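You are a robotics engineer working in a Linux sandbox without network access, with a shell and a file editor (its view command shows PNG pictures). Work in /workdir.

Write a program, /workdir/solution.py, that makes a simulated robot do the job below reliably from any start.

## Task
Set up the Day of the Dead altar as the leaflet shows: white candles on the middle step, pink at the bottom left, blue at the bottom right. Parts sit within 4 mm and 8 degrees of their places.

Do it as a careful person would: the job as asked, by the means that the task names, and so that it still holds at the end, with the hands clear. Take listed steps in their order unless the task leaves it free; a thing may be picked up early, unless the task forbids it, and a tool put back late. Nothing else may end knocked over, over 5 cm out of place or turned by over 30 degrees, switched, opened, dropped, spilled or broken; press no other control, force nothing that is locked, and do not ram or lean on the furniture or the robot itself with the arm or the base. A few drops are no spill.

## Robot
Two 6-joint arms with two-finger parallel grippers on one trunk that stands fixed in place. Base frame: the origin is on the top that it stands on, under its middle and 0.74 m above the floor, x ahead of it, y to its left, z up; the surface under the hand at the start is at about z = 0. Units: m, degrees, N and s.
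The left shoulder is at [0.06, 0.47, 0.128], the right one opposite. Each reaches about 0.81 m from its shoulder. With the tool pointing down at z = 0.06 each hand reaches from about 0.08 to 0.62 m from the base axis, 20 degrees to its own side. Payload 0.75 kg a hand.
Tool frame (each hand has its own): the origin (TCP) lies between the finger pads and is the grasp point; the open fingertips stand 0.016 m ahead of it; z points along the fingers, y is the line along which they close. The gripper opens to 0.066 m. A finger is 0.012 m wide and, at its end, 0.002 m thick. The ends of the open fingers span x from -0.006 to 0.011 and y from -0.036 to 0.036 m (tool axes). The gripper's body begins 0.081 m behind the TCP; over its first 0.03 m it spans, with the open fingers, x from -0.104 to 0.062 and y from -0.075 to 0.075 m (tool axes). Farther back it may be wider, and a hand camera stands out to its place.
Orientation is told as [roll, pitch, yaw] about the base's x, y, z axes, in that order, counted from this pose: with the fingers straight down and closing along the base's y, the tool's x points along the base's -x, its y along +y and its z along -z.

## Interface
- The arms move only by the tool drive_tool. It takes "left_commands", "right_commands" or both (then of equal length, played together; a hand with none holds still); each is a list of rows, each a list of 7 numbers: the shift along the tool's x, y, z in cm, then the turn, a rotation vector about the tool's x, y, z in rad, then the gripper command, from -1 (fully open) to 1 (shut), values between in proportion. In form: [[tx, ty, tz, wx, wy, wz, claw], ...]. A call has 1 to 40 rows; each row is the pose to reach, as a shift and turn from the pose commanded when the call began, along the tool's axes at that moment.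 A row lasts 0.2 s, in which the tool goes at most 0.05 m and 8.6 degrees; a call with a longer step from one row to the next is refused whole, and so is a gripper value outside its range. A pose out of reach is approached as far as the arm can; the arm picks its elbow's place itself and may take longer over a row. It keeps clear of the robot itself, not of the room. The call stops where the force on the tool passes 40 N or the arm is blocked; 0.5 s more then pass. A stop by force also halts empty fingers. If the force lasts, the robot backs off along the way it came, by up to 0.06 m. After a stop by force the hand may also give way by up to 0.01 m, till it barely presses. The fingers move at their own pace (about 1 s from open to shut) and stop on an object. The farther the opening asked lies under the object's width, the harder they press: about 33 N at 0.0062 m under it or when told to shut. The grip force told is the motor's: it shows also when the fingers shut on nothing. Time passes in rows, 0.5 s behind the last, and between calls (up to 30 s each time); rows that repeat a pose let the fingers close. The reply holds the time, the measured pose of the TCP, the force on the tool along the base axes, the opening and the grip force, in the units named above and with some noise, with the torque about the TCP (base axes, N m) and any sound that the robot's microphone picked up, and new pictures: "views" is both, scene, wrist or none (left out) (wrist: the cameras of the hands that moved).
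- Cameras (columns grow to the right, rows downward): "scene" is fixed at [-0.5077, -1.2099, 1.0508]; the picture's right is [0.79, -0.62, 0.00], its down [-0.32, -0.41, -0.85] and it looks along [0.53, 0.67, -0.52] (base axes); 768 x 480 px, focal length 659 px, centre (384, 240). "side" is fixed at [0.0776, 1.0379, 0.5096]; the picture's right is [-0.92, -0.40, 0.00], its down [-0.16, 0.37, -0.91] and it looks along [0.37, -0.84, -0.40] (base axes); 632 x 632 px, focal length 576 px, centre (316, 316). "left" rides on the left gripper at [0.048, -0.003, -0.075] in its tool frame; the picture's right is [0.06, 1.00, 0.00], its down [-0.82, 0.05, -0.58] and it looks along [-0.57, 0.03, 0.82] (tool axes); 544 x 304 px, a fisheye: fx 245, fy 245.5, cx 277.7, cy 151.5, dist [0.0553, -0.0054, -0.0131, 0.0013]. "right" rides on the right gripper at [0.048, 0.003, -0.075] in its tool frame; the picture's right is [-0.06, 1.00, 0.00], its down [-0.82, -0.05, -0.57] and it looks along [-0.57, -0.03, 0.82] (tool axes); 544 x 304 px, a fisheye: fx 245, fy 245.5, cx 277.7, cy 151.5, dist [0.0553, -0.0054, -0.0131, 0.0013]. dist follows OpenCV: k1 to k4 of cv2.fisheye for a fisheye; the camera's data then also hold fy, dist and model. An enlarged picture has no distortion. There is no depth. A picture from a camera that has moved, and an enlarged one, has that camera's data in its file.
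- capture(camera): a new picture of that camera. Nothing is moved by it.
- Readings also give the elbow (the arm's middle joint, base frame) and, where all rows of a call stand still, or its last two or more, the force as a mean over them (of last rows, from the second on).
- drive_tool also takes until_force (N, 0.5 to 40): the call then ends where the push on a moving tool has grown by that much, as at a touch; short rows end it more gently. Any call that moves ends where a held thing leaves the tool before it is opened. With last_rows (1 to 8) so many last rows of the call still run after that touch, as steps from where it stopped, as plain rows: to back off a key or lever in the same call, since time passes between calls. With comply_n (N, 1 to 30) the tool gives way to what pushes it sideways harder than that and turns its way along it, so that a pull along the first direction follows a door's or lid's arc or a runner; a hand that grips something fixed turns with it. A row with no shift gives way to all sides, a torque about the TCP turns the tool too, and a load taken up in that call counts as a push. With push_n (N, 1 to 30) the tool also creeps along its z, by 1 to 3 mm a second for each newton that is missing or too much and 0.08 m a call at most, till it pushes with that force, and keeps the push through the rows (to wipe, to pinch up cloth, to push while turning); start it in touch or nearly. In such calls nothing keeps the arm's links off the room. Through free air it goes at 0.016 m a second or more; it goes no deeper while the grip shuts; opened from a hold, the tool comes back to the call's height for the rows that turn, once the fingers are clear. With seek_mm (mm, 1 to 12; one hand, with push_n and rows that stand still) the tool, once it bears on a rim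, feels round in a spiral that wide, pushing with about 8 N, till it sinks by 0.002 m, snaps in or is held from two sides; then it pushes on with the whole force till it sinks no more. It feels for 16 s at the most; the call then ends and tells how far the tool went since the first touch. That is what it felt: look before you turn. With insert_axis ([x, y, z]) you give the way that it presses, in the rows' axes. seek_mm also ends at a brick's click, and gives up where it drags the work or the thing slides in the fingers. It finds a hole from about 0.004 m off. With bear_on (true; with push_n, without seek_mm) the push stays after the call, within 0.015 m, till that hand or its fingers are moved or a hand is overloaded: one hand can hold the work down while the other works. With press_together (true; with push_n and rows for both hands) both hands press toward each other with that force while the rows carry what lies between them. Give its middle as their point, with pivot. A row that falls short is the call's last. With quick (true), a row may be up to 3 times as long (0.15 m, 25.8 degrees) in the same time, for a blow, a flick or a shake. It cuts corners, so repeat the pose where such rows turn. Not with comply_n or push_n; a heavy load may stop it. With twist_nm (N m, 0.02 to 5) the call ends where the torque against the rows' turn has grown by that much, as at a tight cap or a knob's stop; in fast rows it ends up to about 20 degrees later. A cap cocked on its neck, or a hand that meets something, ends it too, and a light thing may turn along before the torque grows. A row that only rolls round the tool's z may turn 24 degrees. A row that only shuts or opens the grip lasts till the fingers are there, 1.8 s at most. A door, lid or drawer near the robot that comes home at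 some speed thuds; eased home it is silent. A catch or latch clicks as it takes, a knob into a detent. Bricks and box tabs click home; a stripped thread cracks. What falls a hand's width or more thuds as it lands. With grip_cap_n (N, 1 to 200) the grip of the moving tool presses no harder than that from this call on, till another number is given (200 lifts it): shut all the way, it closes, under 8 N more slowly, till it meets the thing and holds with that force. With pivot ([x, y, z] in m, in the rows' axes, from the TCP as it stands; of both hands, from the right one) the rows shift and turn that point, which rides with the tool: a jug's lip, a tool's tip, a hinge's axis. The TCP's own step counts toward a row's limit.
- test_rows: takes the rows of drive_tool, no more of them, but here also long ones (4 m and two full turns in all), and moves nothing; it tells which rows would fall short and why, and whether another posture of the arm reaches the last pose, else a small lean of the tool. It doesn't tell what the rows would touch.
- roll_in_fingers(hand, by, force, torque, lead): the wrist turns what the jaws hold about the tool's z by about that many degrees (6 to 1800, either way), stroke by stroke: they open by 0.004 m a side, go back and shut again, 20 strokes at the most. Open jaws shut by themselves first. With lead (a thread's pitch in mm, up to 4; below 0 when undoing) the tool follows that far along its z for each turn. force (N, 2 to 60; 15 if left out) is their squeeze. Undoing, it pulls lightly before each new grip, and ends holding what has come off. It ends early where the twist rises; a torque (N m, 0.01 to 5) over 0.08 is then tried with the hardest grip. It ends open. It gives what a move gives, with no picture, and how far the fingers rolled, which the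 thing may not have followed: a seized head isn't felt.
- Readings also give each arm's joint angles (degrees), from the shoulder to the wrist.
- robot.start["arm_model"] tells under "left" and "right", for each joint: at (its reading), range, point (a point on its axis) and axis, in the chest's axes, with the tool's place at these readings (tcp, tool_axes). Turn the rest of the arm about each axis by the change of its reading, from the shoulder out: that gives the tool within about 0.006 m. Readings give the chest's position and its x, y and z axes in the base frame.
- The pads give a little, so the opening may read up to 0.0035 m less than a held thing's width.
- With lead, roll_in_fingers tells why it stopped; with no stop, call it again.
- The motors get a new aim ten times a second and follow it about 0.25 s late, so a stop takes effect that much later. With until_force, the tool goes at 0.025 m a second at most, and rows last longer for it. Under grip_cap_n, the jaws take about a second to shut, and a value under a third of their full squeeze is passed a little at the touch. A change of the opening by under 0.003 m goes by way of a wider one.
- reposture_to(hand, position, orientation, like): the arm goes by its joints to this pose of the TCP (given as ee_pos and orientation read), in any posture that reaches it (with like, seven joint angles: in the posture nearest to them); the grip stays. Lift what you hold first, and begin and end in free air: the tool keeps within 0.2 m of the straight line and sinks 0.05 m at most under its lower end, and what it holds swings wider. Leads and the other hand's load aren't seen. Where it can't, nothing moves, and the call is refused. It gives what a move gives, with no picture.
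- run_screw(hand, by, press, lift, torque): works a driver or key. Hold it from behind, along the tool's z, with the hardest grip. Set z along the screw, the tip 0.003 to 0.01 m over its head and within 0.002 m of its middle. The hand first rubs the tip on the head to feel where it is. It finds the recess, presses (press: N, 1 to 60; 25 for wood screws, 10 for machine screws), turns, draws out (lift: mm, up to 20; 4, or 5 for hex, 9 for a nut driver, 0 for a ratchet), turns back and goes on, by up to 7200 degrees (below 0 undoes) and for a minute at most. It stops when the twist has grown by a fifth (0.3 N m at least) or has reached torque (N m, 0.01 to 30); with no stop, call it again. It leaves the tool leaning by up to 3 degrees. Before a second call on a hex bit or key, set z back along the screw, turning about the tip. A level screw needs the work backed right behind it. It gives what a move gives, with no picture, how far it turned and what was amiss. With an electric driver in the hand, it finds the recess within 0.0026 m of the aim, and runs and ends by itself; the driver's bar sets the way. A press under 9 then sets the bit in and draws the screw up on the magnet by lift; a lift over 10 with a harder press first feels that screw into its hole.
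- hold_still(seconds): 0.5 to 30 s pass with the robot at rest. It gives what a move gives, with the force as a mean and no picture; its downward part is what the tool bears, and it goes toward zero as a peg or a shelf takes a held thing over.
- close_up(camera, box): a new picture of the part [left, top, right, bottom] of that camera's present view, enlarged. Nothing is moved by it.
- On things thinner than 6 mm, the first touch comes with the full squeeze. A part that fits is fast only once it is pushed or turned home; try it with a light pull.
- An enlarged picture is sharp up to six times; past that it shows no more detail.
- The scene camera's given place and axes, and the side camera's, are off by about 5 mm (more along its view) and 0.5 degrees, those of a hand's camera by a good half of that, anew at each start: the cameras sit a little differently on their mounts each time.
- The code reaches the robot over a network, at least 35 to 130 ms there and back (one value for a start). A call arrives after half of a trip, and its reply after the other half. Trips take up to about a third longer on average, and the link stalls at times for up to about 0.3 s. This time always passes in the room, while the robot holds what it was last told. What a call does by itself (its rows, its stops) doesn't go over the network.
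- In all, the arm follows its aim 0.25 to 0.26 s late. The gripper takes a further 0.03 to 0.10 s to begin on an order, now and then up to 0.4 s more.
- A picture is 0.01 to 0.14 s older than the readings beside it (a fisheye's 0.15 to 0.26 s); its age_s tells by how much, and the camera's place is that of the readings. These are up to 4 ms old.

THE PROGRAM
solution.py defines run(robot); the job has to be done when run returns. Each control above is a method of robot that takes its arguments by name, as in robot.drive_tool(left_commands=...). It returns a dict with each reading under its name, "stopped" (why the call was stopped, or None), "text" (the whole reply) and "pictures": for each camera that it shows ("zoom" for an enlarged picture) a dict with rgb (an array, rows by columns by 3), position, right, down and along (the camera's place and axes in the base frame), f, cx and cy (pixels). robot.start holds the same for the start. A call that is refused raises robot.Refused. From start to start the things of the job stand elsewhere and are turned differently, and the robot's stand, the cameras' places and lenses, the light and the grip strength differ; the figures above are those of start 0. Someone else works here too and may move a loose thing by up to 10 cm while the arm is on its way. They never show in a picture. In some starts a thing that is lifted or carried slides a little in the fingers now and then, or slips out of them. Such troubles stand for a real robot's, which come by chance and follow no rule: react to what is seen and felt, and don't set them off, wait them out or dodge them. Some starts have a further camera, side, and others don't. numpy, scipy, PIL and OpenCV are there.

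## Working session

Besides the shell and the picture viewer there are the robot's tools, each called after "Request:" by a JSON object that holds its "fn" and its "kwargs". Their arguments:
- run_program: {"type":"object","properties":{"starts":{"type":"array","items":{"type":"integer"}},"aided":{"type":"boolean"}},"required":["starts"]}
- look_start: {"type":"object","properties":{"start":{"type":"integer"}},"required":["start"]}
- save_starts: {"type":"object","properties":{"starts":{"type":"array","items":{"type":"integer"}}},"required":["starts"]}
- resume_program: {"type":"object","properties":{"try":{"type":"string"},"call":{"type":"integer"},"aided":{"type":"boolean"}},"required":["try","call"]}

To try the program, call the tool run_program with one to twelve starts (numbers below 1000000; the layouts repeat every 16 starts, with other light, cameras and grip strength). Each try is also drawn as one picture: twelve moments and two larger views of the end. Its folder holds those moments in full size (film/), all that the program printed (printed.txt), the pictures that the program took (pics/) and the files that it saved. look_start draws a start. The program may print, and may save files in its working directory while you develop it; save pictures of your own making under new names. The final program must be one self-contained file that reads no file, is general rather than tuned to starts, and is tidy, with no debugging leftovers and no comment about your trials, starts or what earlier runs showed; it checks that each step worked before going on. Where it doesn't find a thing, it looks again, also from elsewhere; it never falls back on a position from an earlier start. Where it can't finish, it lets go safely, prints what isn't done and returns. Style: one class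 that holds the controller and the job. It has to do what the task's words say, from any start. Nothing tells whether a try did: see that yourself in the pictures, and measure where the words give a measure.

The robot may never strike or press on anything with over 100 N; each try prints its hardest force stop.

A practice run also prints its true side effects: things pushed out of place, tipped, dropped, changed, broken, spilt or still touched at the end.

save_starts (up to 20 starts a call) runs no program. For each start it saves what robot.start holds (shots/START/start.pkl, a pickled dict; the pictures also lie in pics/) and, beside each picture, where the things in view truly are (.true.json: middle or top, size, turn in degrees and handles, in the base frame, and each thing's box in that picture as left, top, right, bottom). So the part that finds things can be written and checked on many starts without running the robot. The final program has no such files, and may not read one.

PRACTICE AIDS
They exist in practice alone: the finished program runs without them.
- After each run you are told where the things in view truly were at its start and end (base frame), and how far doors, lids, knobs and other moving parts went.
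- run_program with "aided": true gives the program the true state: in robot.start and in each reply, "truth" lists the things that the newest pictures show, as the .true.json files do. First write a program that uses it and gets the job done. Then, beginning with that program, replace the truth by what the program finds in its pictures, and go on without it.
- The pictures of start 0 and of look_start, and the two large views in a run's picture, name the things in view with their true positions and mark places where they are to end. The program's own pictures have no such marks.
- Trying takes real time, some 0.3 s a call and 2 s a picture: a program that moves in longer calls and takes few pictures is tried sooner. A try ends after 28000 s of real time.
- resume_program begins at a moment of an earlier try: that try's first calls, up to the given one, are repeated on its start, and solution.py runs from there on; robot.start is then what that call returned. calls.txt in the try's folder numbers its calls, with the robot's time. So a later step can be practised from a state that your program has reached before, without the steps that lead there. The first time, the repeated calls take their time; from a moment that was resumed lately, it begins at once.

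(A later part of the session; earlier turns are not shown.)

View /tmp/s481.png

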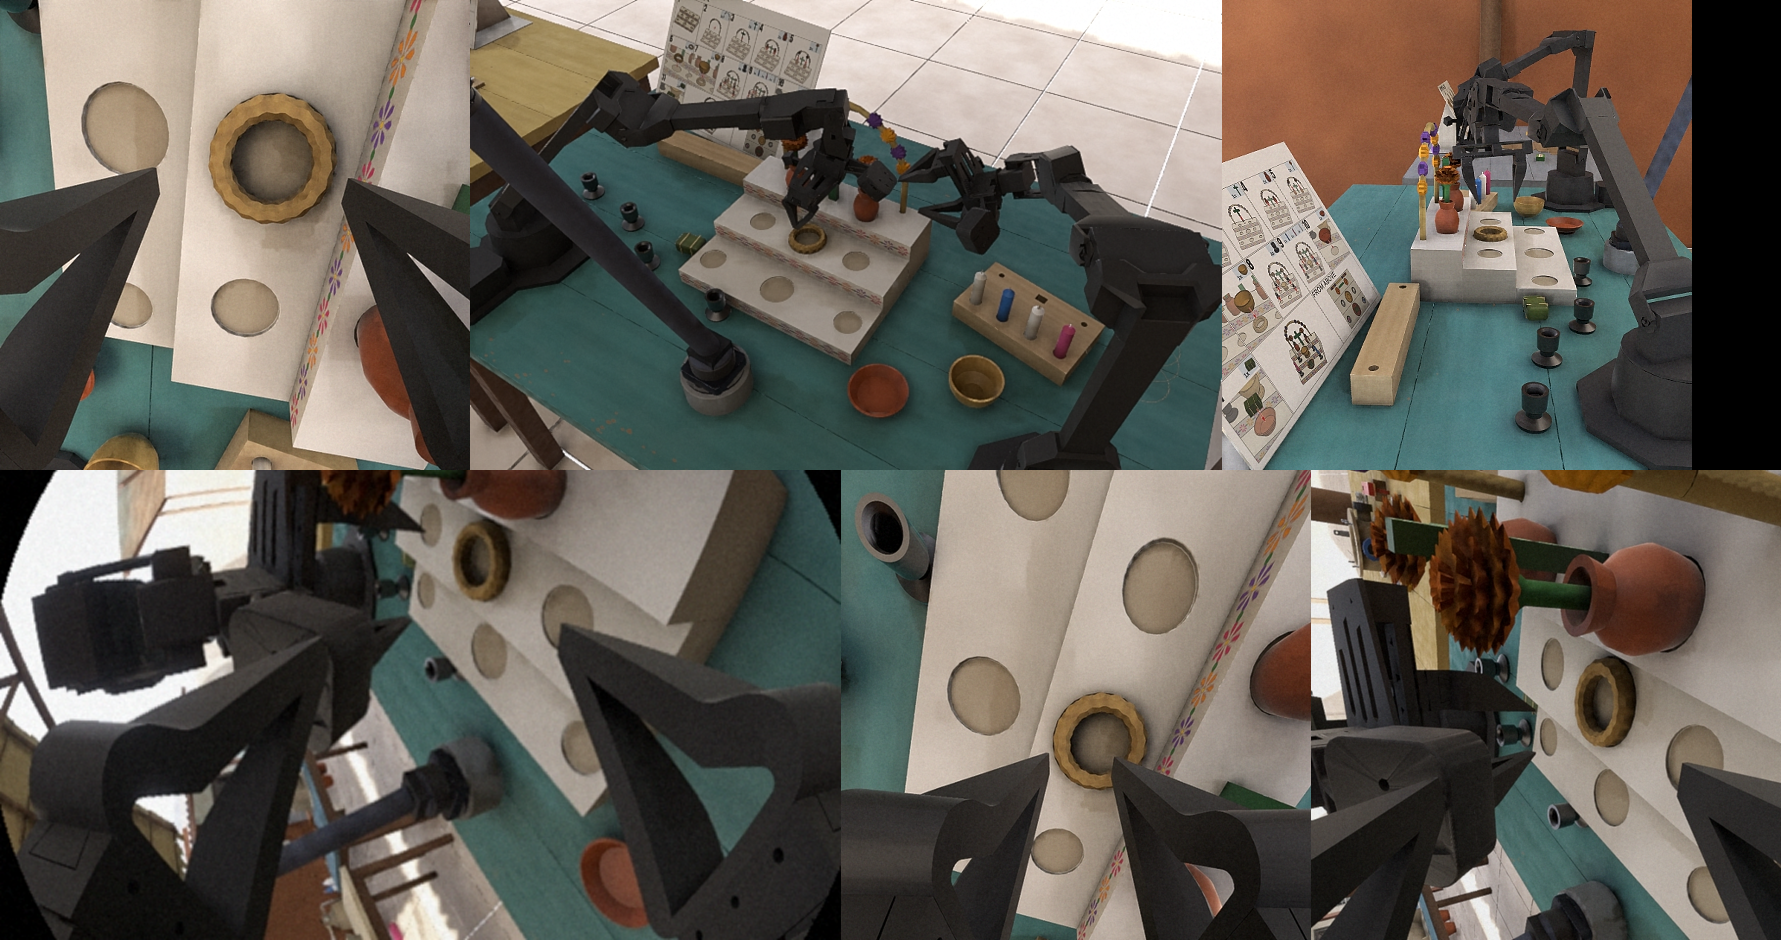

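```bash
cd /workdir; cmp solution.py dev/final_v6.py && echo same; wc -l solution.py; ls; ls dev dev/src; ls runs 2>/dev/null | tail -5
```

```text
same
1835 solution.py
__pycache__
dev
pics
runs
shots
solution.py
start0
dev:
a1.py
a10.py
a11.py
a12.py
a2.py
a3.py
a4.py
a5.py
a6.py
a7.py
a8.py
a9.py
acc.py
all.sh
amap.py
amap2.py
amap3.py
amap4.py
bad.py
build.sh
cl.py
dist.py
dp.py
dry.py
dv.py
dz.py
e1.py
e2.py
e3.py
e4.py
ed.py
elb.py
endfit.py
endov.py
endpics.py
endxy.py
ev.sh
ex1.py
ex2.py
fake.py
fin.py
final.sh
final_v1.py
final_v2.py
final_v3.py
final_v4.py
final_v5.py
final_v6.py
flt.sh
g0.py
gw.py
kin0.py
lg.py
m.py
mg.py
mont.py
mv.py
nt.sh
pl.py
pm.py
probe.py
probe2.py
prof.py
q1.py
r1.py
r2.py
rmap.py
rp.py
rw.py
seq.py
sm.sh
sn.py
src
src_016
src_023
src_024
src_028
src_v1
src_v2
src_v3
src_v4
src_v5
st.py
sv.py
t0.py
t1.py
t2.py
t3.py
t4.py
t5.py
t6.py
tail.py
tr.py
truth.pkl
truth.py
tun.py
v0.py
why.py
x1.py
x2.py
x3.py
x4.py

dev/src:
p1_geometry.py
p2_vision.py
p3_motion.py
p4_seeing.py
p5_planning.py
p6_handling.py
p7_job.py
052_start484
052_start485
052_start487
052_start500
053_start481
```

```bash
cd /workdir/dev; cat src/p1_geometry.py src/p3_motion.py
```

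```text
"""Sets up the Day of the Dead altar with two arms, in the leaflet's order.

Things are found by fitting their known shapes to the pictures of the hands' cameras, and the altar
itself is the target by which the arms are calibrated. One hand sets each part while the other watches.

Lengths are in millimetres, and poses are 4 x 4 matrices in the base frame.
"""
from contextlib import suppress
from functools import cache
from types import SimpleNamespace as Record

import cv2
import numpy as np
from numpy.linalg import inv, norm
from scipy import ndimage
from scipy.optimize import least_squares
from scipy.spatial import ConvexHull, cKDTree
from scipy.spatial.distance import cdist
from scipy.spatial.transform import Rotation

# ------------------------------------------------------------------ poses

DEG = np.pi / 180
DOWN = np.diag([-1., 1, -1, 1])
UP = np.array([0., 0, 1])


def shift(x=0., y=0., z=0.):
    """Translations as 4 x 4 matrices."""
    offset = np.stack(np.broadcast_arrays(x, y, z), -1)
    pose = np.tile(np.eye(4), offset.shape[:-1] + (1, 1))
    pose[..., :3, 3] = offset
    return pose


def turn(axis, angle):
    """Rotations about the axis "x", "y" or "z" as 4 x 4 matrices."""
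    i, j = {"x": (1, 2), "y": (2, 0), "z": (0, 1)}[axis]
    pose = np.tile(np.eye(4), np.shape(angle) + (1, 1))
    pose[..., i, i] = pose[..., j, j] = np.cos(angle)
    pose[..., j, i] = np.sin(angle)
    pose[..., i, j] = -pose[..., j, i]
    return pose


def twist(step):
    """Poses from shifts and rotation vectors."""
    pose = shift(*step.T[:3])
    pose[..., :3, :3] = Rotation.from_rotvec(step[..., 3:]).as_matrix()
    return pose


def untwist(pose):
    """Shifts and rotation vectors from poses."""
    return np.hstack([pose[..., :3, 3], Rotation.from_matrix(pose[..., :3, :3]).as_rotvec()])


def apply(pose, points):
    """Points carried by a pose, or by each of many poses."""
    offset = pose[..., None, :3, 3] if np.ndim(points) > 1 else pose[..., :3, 3]
    return points @ np.swapaxes(pose[..., :3, :3], -1, -2) + offset


def unit(vectors):
    return vectors / (norm(vectors, axis=-1, keepdims=True) + 1e-12)


def dot(a, b):
    return np.einsum("...i,...i", a, b)


def combos(*axes):
    """Every combination of the given values, as one flat array per axis."""
    return [values.ravel() for values in np.meshgrid(*axes, indexing="ij")]


def around(count):
    """Angles spread evenly over a full turn."""
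    return np.arange(count) * 2 * np.pi / count


def eased(count):
    """Steps from nothing to one that begin and end gently."""
    speeds = np.minimum(np.arange(1, count + 1), np.arange(count, 0, -1)).clip(max=4)
    return speeds.cumsum() / speeds.sum()


# ------------------------------------------------------------------ shapes

def solid(points, colour, hollow=False):
    """A convex piece with its face planes, samples of its edges and points on its skin."""
    points = np.asarray(points, float)
    hull = ConvexHull(points)
    normals, corners = hull.equations[:, :3], points[hull.simplices]
    centre = (points.min(0) + points.max(0)) / 2
    radius = norm(points - centre, axis=1).max()
    face, slot = np.nonzero((hull.neighbors > np.arange(len(normals))[:, None])
                            & (dot(normals[:, None], normals[hull.neighbors]) < .99999))
    start, end = corners[face, (slot + 1) % 3], corners[face, (slot + 2) % 3]
    counts = np.ceil(norm(end - start, axis=1) / np.clip(radius / 25, 2.5, 8)).astype(int)
    edges = np.stack([start, (end - start) / counts[:, None], normals[face],
                      normals[hull.neighbors[face, slot]]], 1).repeat(counts, 0)
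    edges[:, 0] += edges[:, 1] * np.concatenate([np.arange(n) + .5 for n in counts])[:, None]
    area = norm(np.cross(corners[:, 1] - corners[:, 0], corners[:, 2] - corners[:, 0]), axis=1) / 2
    area *= ~(hollow & (normals[:, 2] > .999))
    random = np.random.default_rng(0)
    drawn = random.choice(len(area), int(area.sum() / np.clip(radius / 8, 5, 25)), p=area / area.sum())
    skin = np.einsum("ij,ijk->ik", random.dirichlet([1, 1, 1], len(drawn)), corners[drawn])
    return Record(planes=np.unique(hull.equations.round(5), axis=0), corners=points[hull.vertices],
                  edges=edges, skin=skin, centre=centre, radius=radius, colour=colour, volume=hull.volume)


def shape(*pieces, marks=(), rough=.25):
    """A rigid shape made of convex pieces; the real surface strays from them by about rough."""
    corners = np.vstack([piece.corners for piece in pieces])
    centre = (corners.min(0) + corners.max(0)) / 2
    return Record(pieces=pieces, corners=corners, rough=rough,
                  centre=centre, radius=norm(corners - centre, axis=1).max(),
                  centres=np.array([piece.centre for piece in pieces]),
                  radii=np.array([piece.radius for piece in pieces]),
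                  edges=np.vstack([piece.edges for piece in (*pieces, *marks)]),
                  colours=np.concatenate([[piece.colour] * len(piece.edges) for piece in (*pieces, *marks)]),
                  skin=np.vstack([piece.skin for piece in pieces]))


def mark(corners, colour):
    """The rim of a hollow in a level face, as edges that show from anywhere above it."""
    steps = (np.roll(corners, -1, 0) - corners).repeat(2, 0) / 2
    points = corners.repeat(2, 0) + steps * np.resize([.6, 1.4], len(steps))[:, None]
    outward = np.cross(unit(steps), UP) / 4
    return Record(edges=np.stack([points, steps, outward + UP, outward - UP], 1), colour=colour)


def box(xs, ys, zs):
    """The corners of a box, or the points of a grid."""
    return np.stack(combos(xs, ys, zs), 1)


def lathe(*profile, sides=36):
    """The corners of a body turned about z from (radius, height) pairs."""
    grow = 1 + (np.pi / sides) ** 2 / 4
    return apply(turn("z", around(sides)), np.array([(r * grow, 0, z) for r, z in profile])).reshape(-1, 3)


def ball(centre, radius):
    slopes = np.linspace(-75, 75, 6) * DEG
    return lathe(*zip(radius * np.cos(slopes), radius * np.sin(slopes)), sides=12) + centre


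def hoop(radius, half_width, half_height, angles):
    """The corners of each stretch of a tube that is bent about z."""
    section = np.c_[radius + half_width * np.cos(around(12)), np.zeros(12), half_height * np.sin(around(12))]
    sections = apply(turn("z", angles), section)
    return [np.vstack(pair) for pair in zip(sections, sections[1:])]


def beads(start, end, count):
    """A row of spheres, each as x, y, z and radius."""
    return np.linspace(start, end, count)


TABLE, WHITE, BEIGE, BLACK, CLAY, STRAW, WOOD, ORANGE, GREEN, OLIVE, PINK, BLUE, PURPLE, WAX, HOLE, LIT = range(16)

STEPS = ((0, 100, 30), (100, 190, 62), (190, 275, 94))  # front, back and height of each step
SEATS = {  # the hollows in the altar: x, y and z of the one on the left or in the middle, and its radius
    "arch": (260, 120, 94, 5.6), "vase": (222, 70, 94, 20.3), "middle": (145, 95, 62, 22.5),
    "ring": (145, 0, 62, 33.5), "bottom": (50, 135, 30, 22.5), "plate": (50, 0, 30, 28.4)}
SLOT = np.array([230, 0, 94])
RIMS = [mark(lathe((radius, z), sides=int(radius / 3) + 8) + (x, side, 0), HOLE if name == "arch" else BEIGE)
        for name, (x, y, z, radius) in SEATS.items() for side in {y, -y}]
RIMS.append(mark(SLOT + np.array([(1, 1, 0), (-1, 1, 0), (-1, -1, 0), (1, -1, 0)]) * (6.3, 8.3, 0), HOLE))
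BOW = shift(z=96) @ turn("z", 90 * DEG) @ turn("x", 90 * DEG)
SHEET = turn("y", 30 * DEG)
SHAPES = {
    "altar": shape(*[solid(box((front, back), (-170, 170), (0, top)), WHITE) for front, back, top in STEPS],
                   marks=RIMS),
    "block": shape(solid(box((-60, 60), (-100, 100), (0, 34)), WOOD)),
    "rack": shape(solid(box((-25, 25), (-135, 135), (0, 41)), WOOD)),
    "leaflet": shape(solid(apply(SHEET, box((0, 3), (-210, 210), (8, 304))), WHITE)),
    "arch": shape(*[solid(lathe((5.5, 0), (5.5, 96), sides=16) + (0, y, 0), STRAW) for y in (-120, 120)],
                  *[solid(apply(BOW, stretch), STRAW) for stretch in hoop(120, 5.5, 5.5, np.linspace(0, np.pi, 13))],
                  *[solid(ball(0, 13) * (.7, 1, 1) + apply(BOW @ turn("z", angle * DEG), [120, 0, 0]),
                          ORANGE if angle % 2 else PURPLE)
                    for angle in (15, 30, 45, 60, 120, 135, 150, 165)]),
    "cross": shape(solid(box((-6, 6), (-8, 8), (0, 155)), GREEN), solid(box((-6, 6), (-40, 40), (111, 127)), GREEN)),
    "vase": shape(solid(lathe((18, 0), (20.4, 9), (22.2, 24.5), (19, 38), (12, 47)), CLAY),
                  solid(lathe((12, 47), (15, 58)), CLAY)),
    "marigold": shape(solid(lathe((3, 0), (4.5, 2), (4.5, 73), sides=16), GREEN),
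                      solid(lathe((4.5, 73), (8, 81), sides=16), GREEN),
                      solid(lathe((11, 81), (20, 88), (20, 98), (14, 104), (7, 108), sides=16), ORANGE)),
    "ring": shape(*[solid(stretch + (0, 0, 8.3), STRAW)
                    for stretch in hoop(26.5, 5.4, 7.2, np.linspace(0, 2 * np.pi, 21))], rough=.7),
    "bowl": shape(solid(lathe((12, 0), (16, 2), (32.5, 16), (37.6, 30), (39, 42)), STRAW, hollow=True)),
    "candlestick": shape(solid(lathe((21, 0), (21, 4), (9, 12)), BLACK), solid(lathe((9, 12), (9, 18)), BLACK),
                         solid(lathe((9, 18), (14.3, 22), (15.2, 44.4)), BLACK)),
    **{name: shape(solid(lathe((8.9, 0), (8.9, 85), (3, 92), sides=24), colour))
       for name, colour in (("white candle", WAX), ("pink candle", PINK), ("blue candle", BLUE))},
    "plate": shape(solid(lathe((27, 0), (27, 5)), CLAY), solid(lathe((29, 5), (44, 22)), CLAY, hollow=True)),
    "tamal": shape(solid(np.vstack([ball(centre, 6) for centre in box((-11, 11), (-19, 19), (6, 18))]), OLIVE),
                   rough=.5),
}
ROUND = ("vase", "marigold", "ring", "bowl", "candlestick", "white candle", "pink candle", "blue candle", "plate")
SLENDER = ("arch", "cross", "marigold")  # these do not stand on the table by themselves
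HOLES = {  # the holder in which a kind of part is laid out, and its holes there
    "arch": ("rack", [(0, 0)]), "cross": ("block", [(40, 0)]),
    "candle": ("block", [(-35, y) for y in (-75, -25, 25, 75)])}

LEAFLET = (  # each step's part, the earlier step that it rests on, its place there, and how deep it goes in
    ("arch", None, (260, 0, 58), 36), ("cross", None, (230, 0, 58), 36),
    ("vase", None, (222, 70, 91), 3), ("vase", None, (222, -70, 91), 3),
    ("marigold", 2, (0, 0, 12), 46), ("marigold", 3, (0, 0, 12), 46),
    ("ring", None, (145, 0, 59), 3), ("bowl", 6, (0, 0, 8), 5),
    ("candlestick", None, (145, 95, 59), 3), ("candlestick", None, (145, -95, 59), 3),
    ("candlestick", None, (50, 135, 27), 3), ("candlestick", None, (50, -135, 27), 3),
    ("white candle", 8, (0, 0, 22), 22), ("white candle", 9, (0, 0, 22), 22),
    ("pink candle", 10, (0, 0, 22), 22), ("blue candle", 11, (0, 0, 22), 22),
    ("plate", None, (50, 0, 27), 3), ("tamal", 16, (0, 0, 10), 1))
STOCK = {  # what lies on the table, in the order in which it is sought
    "rack": 1, "arch": 1, "block": 1, "leaflet": 1, "cross": 1, "pink candle": 1, "blue candle": 1, "white candle": 2,
    "plate": 1, "bowl": 1, "vase": 2, "ring": 1, "marigold": 2, "tamal": 1, "candlestick": 4}
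GRASPS = {  # the point between the pads, the jaws' yaw and slants there, the width, the depth of the bite, a handicap
    "arch": [((0, 0, 216), 90, range(-75, 76, 15), 11, 13, 0), ((0, 0, 216), 0, [90], 11, 4, 25)]
    + [((0, 120, 70), yaw, [0], 11, 6, 40) for yaw in (0, 45, 90, 135)],
    "cross": [((0, 0, z), 90, [0], 12, 11, handicap) for z, handicap in ((142, 0), (119, 0), (85, 1))]
    + [((0, 0, z), 0, [0], 16, 10, 1) for z in (143, 85)],
    "vase": [((0, 0, 25), 0, [0], 44, 8, 0), ((0, 0, 50), 0, [0], 32, 8, 2),
             ((0, 0, 25), 0, (-20, 20), 45, 8, 40), ((0, 0, 29), 0, [90], 58, 4, 45)],
    "marigold": [((0, 0, z), 0, [0], 9, 8, (66 - z) / 5) for z in (66, 58, 50, 42)]
    + [((0, 0, 93), 0, [0], 39, 6, 45)],
    "ring": [((0, 26.5, 9), 0, (-30, -15, 0, 15, 30), 12, 5, 0), ((0, 25, 11), 0, (-38, -30, -22), 12, 4, 15)],
    "bowl": [((0, 37, 36), 0, [-7], 6, 7, 0)],
    "candlestick": [((0, 0, 33), 0, [0], 30, 8, 0), ((0, 0, 36), 0, (-20, -10, 10, 20), 33, 9, 40),
                    ((0, 0, 2), 0, [0], 42, 6, 40), ((0, 0, 22), 0, [90], 44, 4, 45)],
    "candle": [((0, 0, z), 0, [0], 18, 9, 0) for z in (72, 58, 44)],
    "plate": [((0, 38.5, 17.5), 0, (-49, -40), 4, 6, 0), ((0, 39.5, 18.5), 0, [-25], 6, 6, 35),
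              ((0, 0, 1), 0, [0], 54, 4, 40)],
    "tamal": [((0, 0, z), yaw, slants, width, bite, handicap + .4 * max(slants))
              for yaw, width, handicap in ((90, 34, 0), (0, 50, 3), (60, 46, 25), (-60, 46, 25),
                                           (30, 56, 35), (-30, 56, 35))
              for z, bite, slants in ((14, 6, [0]), (11, 1, (-15, -10, 10, 15)), (12.5, 0, (-30, -22, 22, 30)))]}


def family(kind):
    """A kind without its colour."""
    return kind.split()[-1]


def symmetries(kind):
    """The turns that leave a kind of part as it is."""
    return turn("z", around(24 if kind in ROUND else 2))


@cache
def rests(kind):
    """The poses in which a kind of thing can rest over the origin, the usual one first."""
    form = SHAPES[kind]
    poses = turn("y", around(360)) @ shift(*-form.centre)
    heights = -apply(poses, form.corners)[..., 2].min(1)
    dips = np.flatnonzero(np.all([heights <= np.roll(heights, step) for step in range(-12, 13)], 0))
    dips = dips[dips <= (170 if kind in ("ring", "tamal") else 180)]
    return shift(z=heights[dips]) @ poses[dips]


# ------------------------------------------------------------------ the arms

UPPER_ARM, FOREARM, HAND = np.hypot(300, 60), 300, 199.7
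BEND = np.arctan2(60, 300)
JOINT_LOW = np.array([-120, -75, 22, -150, 14, -163]) * DEG
JOINT_HIGH = np.array([120, 68, 165, 150, 121, 163]) * DEG
RESERVE = 2 * DEG  # how far a joint may go past these limits, which hold for planning
FRICTION = np.array([.12, .75, .38, .14, .17, .14]) * DEG  # by how much each joint trails its command
OPEN = 66
PADS = np.array([2.7, 0, 8])  # where the fingers hold a thing, in the tool's frame

FINGER_BEADS = np.vstack([beads((3, 1.5, 14.5, 1.5), (2, 4, 4, 3.5), 4), beads((2, 5.5, -1, 4), (0, 15, -35, 9), 5),
                          beads((-1, 1.5, 14.5, 1.5), (-16, 12, -48, 8), 8),
                          beads((7, 1.5, 14.5, 1.5), (22, 12, -48, 8), 8), [(0, 15, -62, 17)]])
LINK_BEADS = (  # spheres that fill the upper arm, the forearm and the hand
    [beads((0, 0, 130, 42), (0, 0, 290, 42), 4)],
    [beads((0, 0, 0, 50), (0, 0, 200, 36), 6), beads((0, -30, 222, 35), (0, -15, 265, 33), 3),
     beads((0, 0, 235, 38), (0, 0, 300, 42), 3)],
    [beads((0, -60, -90, 19), (0, 60, -90, 19), 8), beads((-22, -25, -88, 17), (-22, 25, -88, 17), 3),
     beads((22, -25, -88, 17), (22, 25, -88, 17), 3), beads((35, 0, -95, 18), (52, 0, -83, 15), 2),
     beads((-92, 0, -115, 29), (-12, 0, -115, 29), 5), beads((0, 0, -145, 38), (0, 0, -190, 42), 2)])
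< truncated lines 285-370 >
...}
        self.arms = [self.new_arm("left", 1), self.new_arm("right", -1)]
        self.read(robot.start)
        for arm in self.arms:
            arm.mount = arm.given_mount = inv(self.tool(arm)) @ self.cameras[arm.name].pose
        self.table = Record(pose=shift(*MIDDLE), half=np.array([380, 580]))
        self.altar = None
        self.things = []
        self.tasks = []
        self.floor = 230  # the arms keep above this height till the things on the table are known
        self.whim = 0  # how much chance goes into choices, so that a second try differs from the first
        self.spot = None  # where to look if the present action goes wrong

    @staticmethod
    def new_arm(name, side):
        shoulder = shift(60, 470 * side, 128)
        return Record(name=name, side=side, shoulder=shoulder,
                      sightings=[], errors=np.zeros(18), base=shoulder, offsets=np.zeros(6),  # its calibration
                      opening=OPEN, play=16,  # the opening asked for, and by how much it exceeds a part's width
                      held=None, grip=None,  # the part in the fingers, and its pose in the tool's frame
                      adrift=True,  # whether its commanded pose is unknown
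                      shunned=[])  # tool poses at which something went wrong

    def log(self, *a): getattr(self.robot, "note", lambda *a: None)(self, *a)  #D
    # -------------------------------------------------------------- the robot's state

    @staticmethod
    def camera_pose(picture):
        axes = np.stack([picture["right"], picture["down"], picture["along"]], 1)
        return twist(np.r_[np.multiply(picture["position"], 1000), Rotation.from_matrix(axes).as_rotvec()])

    def read(self, reply):
        """Takes the arms' readings from a reply; what a hand holds moves with it."""
        for arm in self.arms:
            rotation = Rotation.from_euler("xyz", reply[arm.name + "_orientation"], degrees=True)
            pose = twist(np.r_[np.multiply(reply[arm.name + "_ee_pos"], 1000), rotation.as_rotvec()]) @ DOWN
            arm.reading = inverse(inv(arm.shoulder) @ pose)
            arm.width = reply[arm.name + "_width"] * 1000
            if arm.held:
                arm.held.pose = self.tool(arm) @ arm.grip

    def other(self, arm):
        return self.arms[arm is self.arms[0]]

    @staticmethod
    def joints(arm):
        return arm.reading + arm.offsets

    def tool(self, arm):
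        return arm.base @ forward(self.joints(arm))

    @staticmethod
    def reach(arm, tools):
        """Joint angles for tool poses, and whether the arm can take them."""
        joints = inverse(inv(arm.base) @ tools)
        return joints, ((joints > JOINT_LOW) & (joints < JOINT_HIGH)).all(-1)

    @staticmethod
    def links(arm, joints, width):
        """An arm's links and fingers, as things."""
        poses = [arm.base @ pose for pose in frames(joints)]
        return ([thing("link", pose, form) for pose, form in zip(poses, LINKS)]
                + [thing("finger", poses[2] @ shift(y=side * width / 2), form) for side, form in FINGERS.items()])

    def stand(self):
        """The fixed parts of the robot, as things."""
        return [thing("mast", np.eye(4), MAST)] + [thing("pedestal", arm.base, PEDESTAL) for arm in self.arms]

    # -------------------------------------------------------------- moving

    def obstacles(self, arm=None, ignored=(), ghosts=()):
        """The skins of the things, and for an arm also of the other arm, ready for distance queries.

        The robot keeps its arms apart by their readings, so the other arm also counts where it is read to be.
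        """
        body = self.stand() + list(ghosts)
        if arm:
            other, ignored = self.other(arm), (arm.held, *ignored)
            as_read = Record(base=arm.base @ turn("z", arm.offsets[0]) @ inv(arm.shoulder) @ other.shoulder)
            body += self.links(other, self.joints(other), other.width) + self.links(as_read, other.reading, 0)[:3]
        skins = [apply(item.pose, item.shape.skin) for item in self.others(*ignored)]
        skins += [apply(item.pose, item.shape.skin[::4]) for item in body]
        return cKDTree(np.vstack(skins), balanced_tree=False)

    def clearance(self, arm, joints, obstacles, hand, limit=SAFE + 5, close=False):
        """The least distance from the arm, with the spheres of its hand, to anything else, up to a limit.

        In close work, gaps at the fingertips count threefold. Otherwise the height over the table
        counts a third, since loose things may have been moved there.
        """
        groups = [np.vstack(rows) for rows in LINK_BEADS[:2]] + [hand]
        upper, fore, tool = [apply(arm.base @ pose, group[:, :3]) for pose, group in zip(frames(joints), groups)]
        centres, radii = np.concatenate([upper, fore, tool], 1), np.vstack(groups)[:, 3]
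        gaps = (centres[..., 2] - radii - self.floor + 1) / (1 if close else 3)
        gaps[:, :len(groups[0])] = limit
        for chosen in (radii < 5, (radii >= 5) & (radii < 20), radii >= 20):
            nearest = obstacles.query(centres[:, chosen], distance_upper_bound=radii[chosen].max() + limit)[0]
            gaps[:, chosen] = np.minimum(gaps[:, chosen], nearest - radii[chosen])
        gaps[:, radii < 5] *= 3 if close else 1
        own = norm(tool[:, ::2, None] - upper[:, None], axis=-1).min(2) - hand[::2, 3] - radii[0]
        as_read = apply(forward(joints - arm.offsets), hand[:, :3])
        barred = norm(as_read - KEEP_OUT[:3], axis=-1) - hand[:, 3] - KEEP_OUT[3]
        off_axis = norm(fore[:, -1:, :2] - arm.base[:2, 3], axis=-1) - HUB
        return np.hstack([gaps, own, off_axis, 4 * barred[:, hand[:, 3] > 1]]).min(1, initial=limit)

    @staticmethod
    def load(part, grip):
        """A few well spread points of a part, as small spheres in the tool's frame."""
        points = np.vstack([part.shape.corners, part.shape.skin[::5]])
        chosen, gaps = [], np.full(len(points), np.inf)
        for _ in range(50):
            chosen.append(points[gaps.argmax()])
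            gaps = np.minimum(gaps, norm(points - chosen[-1], axis=1))
        return np.insert(apply(grip, np.array(chosen)), 3, 1, 1)

    def hand(self, arm):
        """Spheres that fill a hand and what it holds."""
        if arm.held:
            return np.vstack([hand_beads(arm.width), self.load(arm.held, arm.grip)])
        return hand_beads(arm.opening)

    def route(self, arm, goal, room):
        """Joint angles by way of which the arm gets to the goal, found by growing a tree of ways from either end."""
        ends = np.array([arm.aim + arm.offsets, goal])
        margins, trees = self.clearance(arm, ends, *room), [[[end]] for end in ends]

        def line(start, end, step):
            return np.linspace(start, end, int(effort(end - start) / step) + 2)

        def stride(start, end):
            path = line(start, end, 12)
            wanted = np.minimum((margins - 2 + effort(path[:, None] - ends) * safe / 200).min(1), safe)
            for first in range(1, len(path), 15):
                free = self.clearance(arm, path[first:first + 15], *room) > wanted[first:first + 15]
                if not free.all():
                    return path[(first + free.argmin() - 1) * 4 // 5]
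            return end

        def grow(tree, target):
            way = tree[effort(np.array([way[-1] for way in tree]) - target).argmin()]
            tree.append(way + [stride(way[-1], target)])
            return tree[-1]

        def shortened(way):
            rest, stops = [node for pair in zip(way, way[1:]) for node in line(*pair, 70)[1:]], [ends[0]]
            while rest:
                last = next((i for i in reversed(range(len(rest))) if stride(stops[-1], rest[i]) is rest[i]), 0)
                stops, rest = stops + [rest[last]], rest[last + 1:]
            return stops

        for count in range(800):
            safe, side = SAFE / (1 + count / 250), count % 2
            step = self.random.normal(size=6) * np.repeat([3, .5 * DEG], 3) * (count % 25)
            near = trees[side][self.random.integers(len(trees[side]))][-1] if count > 20 else ends[side]
            target = self.reach(arm, shift(z=14 * (count % 11)) @ arm.base @ forward(near) @ twist(step))[0]
            if count % 7 == 6:
                target = self.random.normal((ends[side] + HOME) / 2, 35 * DEG)
            way = grow(trees[side], np.clip(target, JOINT_LOW + 3 * RESERVE, JOINT_HIGH))
            back = grow(trees[1 - side], way[-1])
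            if back[-1] is way[-1]:
                if count > 30: self.log("   route", arm.name, count, margins)  #D
                return shortened((way + back[::-1])[::1 - 2 * side])
        raise LookupError("no free way for the %s arm" % arm.name)

    def anchor(self, arm):
        """Commands the pose that the hand has, so that the commanded pose is known again."""
        arm.aim, arm.lead, arm.adrift = arm.reading, np.zeros(6), True
        arm.command = arm.reading - sag(arm.reading)
        pose = arm.shoulder @ forward(arm.command) @ DOWN
        angles = Rotation.from_matrix(pose[:3, :3]).as_euler("xyz", degrees=True)
        self.read(self.robot.reposture_to(hand=arm.name, position=(pose[:3, 3] / 1000).tolist(),
                                          orientation=angles.tolist()))
        arm.adrift = False  # it stays adrift if the robot refuses, as it does close to the other arm

    def drive(self, arm, commands, **options):
        """Sends joint commands as rows, and makes sure that the arm followed and still has its load."""
        for first in range(0, len(commands), 40):
            chunk = np.array(commands[first:first + 40])
            steps = untwist(inv(forward(arm.command)) @ forward(chunk))
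            rows = np.c_[steps[:, :3] / 10, steps[:, 3:], np.full(len(steps), 1 - 2 * arm.opening / OPEN)]
            try:
                reply = self.robot.drive_tool(**{arm.name + "_commands": rows.tolist()}, **options)
            except self.robot.Refused:
                self.anchor(arm)
                raise
            arm.command = chunk[-1]
            self.read(reply)
            trouble, lag = reply["stopped"], untwist(inv(forward(arm.command)) @ forward(arm.reading))
            if arm.held and arm.width < max(arm.held_width - 9, .5):
                trouble = "the %s slipped out" % arm.held.kind
                self.things, arm.held = self.others(arm.held), None
            if "out of reach" in reply["text"] or norm(lag[:3]) > 45 or norm(lag[3:]) > 7 * DEG:
                trouble = trouble or "it did not follow"
            if trouble:
                self.spot = self.tool(arm)[:3, 3]
                self.anchor(arm)
                raise RuntimeError("the %s arm stopped: %s" % (arm.name, trouble))

    def follow(self, arm, path, rest=2):
        """Takes the arm through joint angles, commanding ahead of them by its sag and friction."""
        commands = []
        for aim in path - arm.offsets:
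            arm.lead = np.clip(arm.lead + 8 * (aim - arm.aim), -FRICTION, FRICTION)
            arm.aim = aim
            commands.append(aim - sag(aim) + arm.lead)
        self.drive(arm, commands + commands[-1:] * rest)

    def travel(self, arm, goal):
        """Goes to joint angles by a free way, slowing down at each bend and where it is narrow."""
        if arm.adrift:
            with suppress(self.robot.Refused):
                self.anchor(arm)
        room = self.obstacles(arm), self.hand(arm)
        path, stops = [], self.route(arm, goal, room)
        for start, end in zip(stops, stops[1:]):
            line = np.linspace(start, end, 31)
            steps = untwist(inv(forward(line[:-1])) @ forward(line[1:]))
            angles = np.maximum(norm(steps[:, 3:], axis=1), np.abs(line[1] - start).max())
            rows = np.maximum(norm(steps[:, :3], axis=1) / 40, angles / (6.8 * DEG)) + 1e-3
            times = np.r_[0, np.cumsum(rows / np.clip(self.clearance(arm, line[1:], *room) / (SAFE + 5), .25, 1))]
            shares = np.interp(eased(int(times[-1]) + 4), times / times[-1], np.linspace(0, 1, len(line)))
            path.append(start + np.outer(shares, end - start))
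        self.follow(arm, np.vstack(path))

    def go_home(self):
        """Takes the empty hands up and out of the way."""
        for arm in sorted(self.arms, key=lambda arm: (arm.adrift, -self.tool(arm)[2, 3])):
            if not arm.held and effort(self.joints(arm) - HOME) > 30:
                self.travel(arm, HOME)
                self.anchor(arm)

    def glide(self, arm, *goals, pace=10):
        """Takes the tool straight from pose to pose, by about pace millimetres a row."""
        poses = [arm.base @ forward(arm.aim + arm.offsets)]
        for goal in goals:
            step = untwist(inv(poses[-1]) @ goal)
            rows = int(max(norm(step[:3]) / pace, norm(step[3:]) / (3 * DEG))) + 3
            poses += list(poses[-1] @ twist(np.outer(eased(rows), step)))
        self.follow(arm, np.clip(self.reach(arm, np.array(poses[1:]))[0], JOINT_LOW - RESERVE, JOINT_HIGH + RESERVE))

    def nudge(self, arm, steps):
        """Adds steps to the joint commands, and takes the pose that comes of it as the aim."""
        self.drive(arm, arm.command + steps)
        arm.aim = arm.reading
        arm.lead = np.clip(arm.command - arm.reading + sag(arm.reading), -FRICTION, FRICTION)

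    def land(self, arm, points, places, depth, tolerance):
        """Brings points of the tool, which hover over their places, down through them to a depth.

        The other joints are nudged till the shoulder alone can do it; their friction then keeps the tool on its line.
        """
        for lenience in (1, 1, 1, 1, 1.2, 1.4, 1.6, 1.8, 2, 2.3, 2.6, 3, np.inf):
            spots = apply(arm.base @ forward(self.joints(arm) + np.vstack([np.diag(FRICTION), np.zeros(6)])), points)
            swing, offsets = spots[1] - spots[-1], places - spots
            misses = offsets - swing * offsets[..., 2:] / swing[:, 2:]
            worst = norm(misses[-1], axis=1).max()
            self.log("   land", misses[-1][:, :2].ravel(), offsets[-1][:, 2])  #D
            if worst < tolerance * lenience:
                break
            rates = (misses[-1] - misses[:-1]).reshape(6, -1).T
            step = FRICTION * np.linalg.lstsq(rates, misses[-1].ravel(), rcond=.03)[0] * min(.7, 1 / worst)
            self.nudge(arm, [step, step])
        angle = FRICTION[1] * (offsets[-1, :, 2].mean() - depth) / swing[:, 2].mean()
        slack = FRICTION - (arm.command - arm.reading + sag(arm.reading))
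        self.nudge(arm, np.outer(slack[1] + angle * np.r_[eased(5), 1, 1], np.eye(6)[1]))

    def set_jaws(self, arm, opening, **options):
        """Opens or shuts the fingers while the arm stays where it is, without pushing."""
        arm.opening, arm.aim, arm.lead = opening, arm.reading, np.zeros(6)
        self.drive(arm, [arm.aim - sag(arm.aim)] * 7, **options)
```

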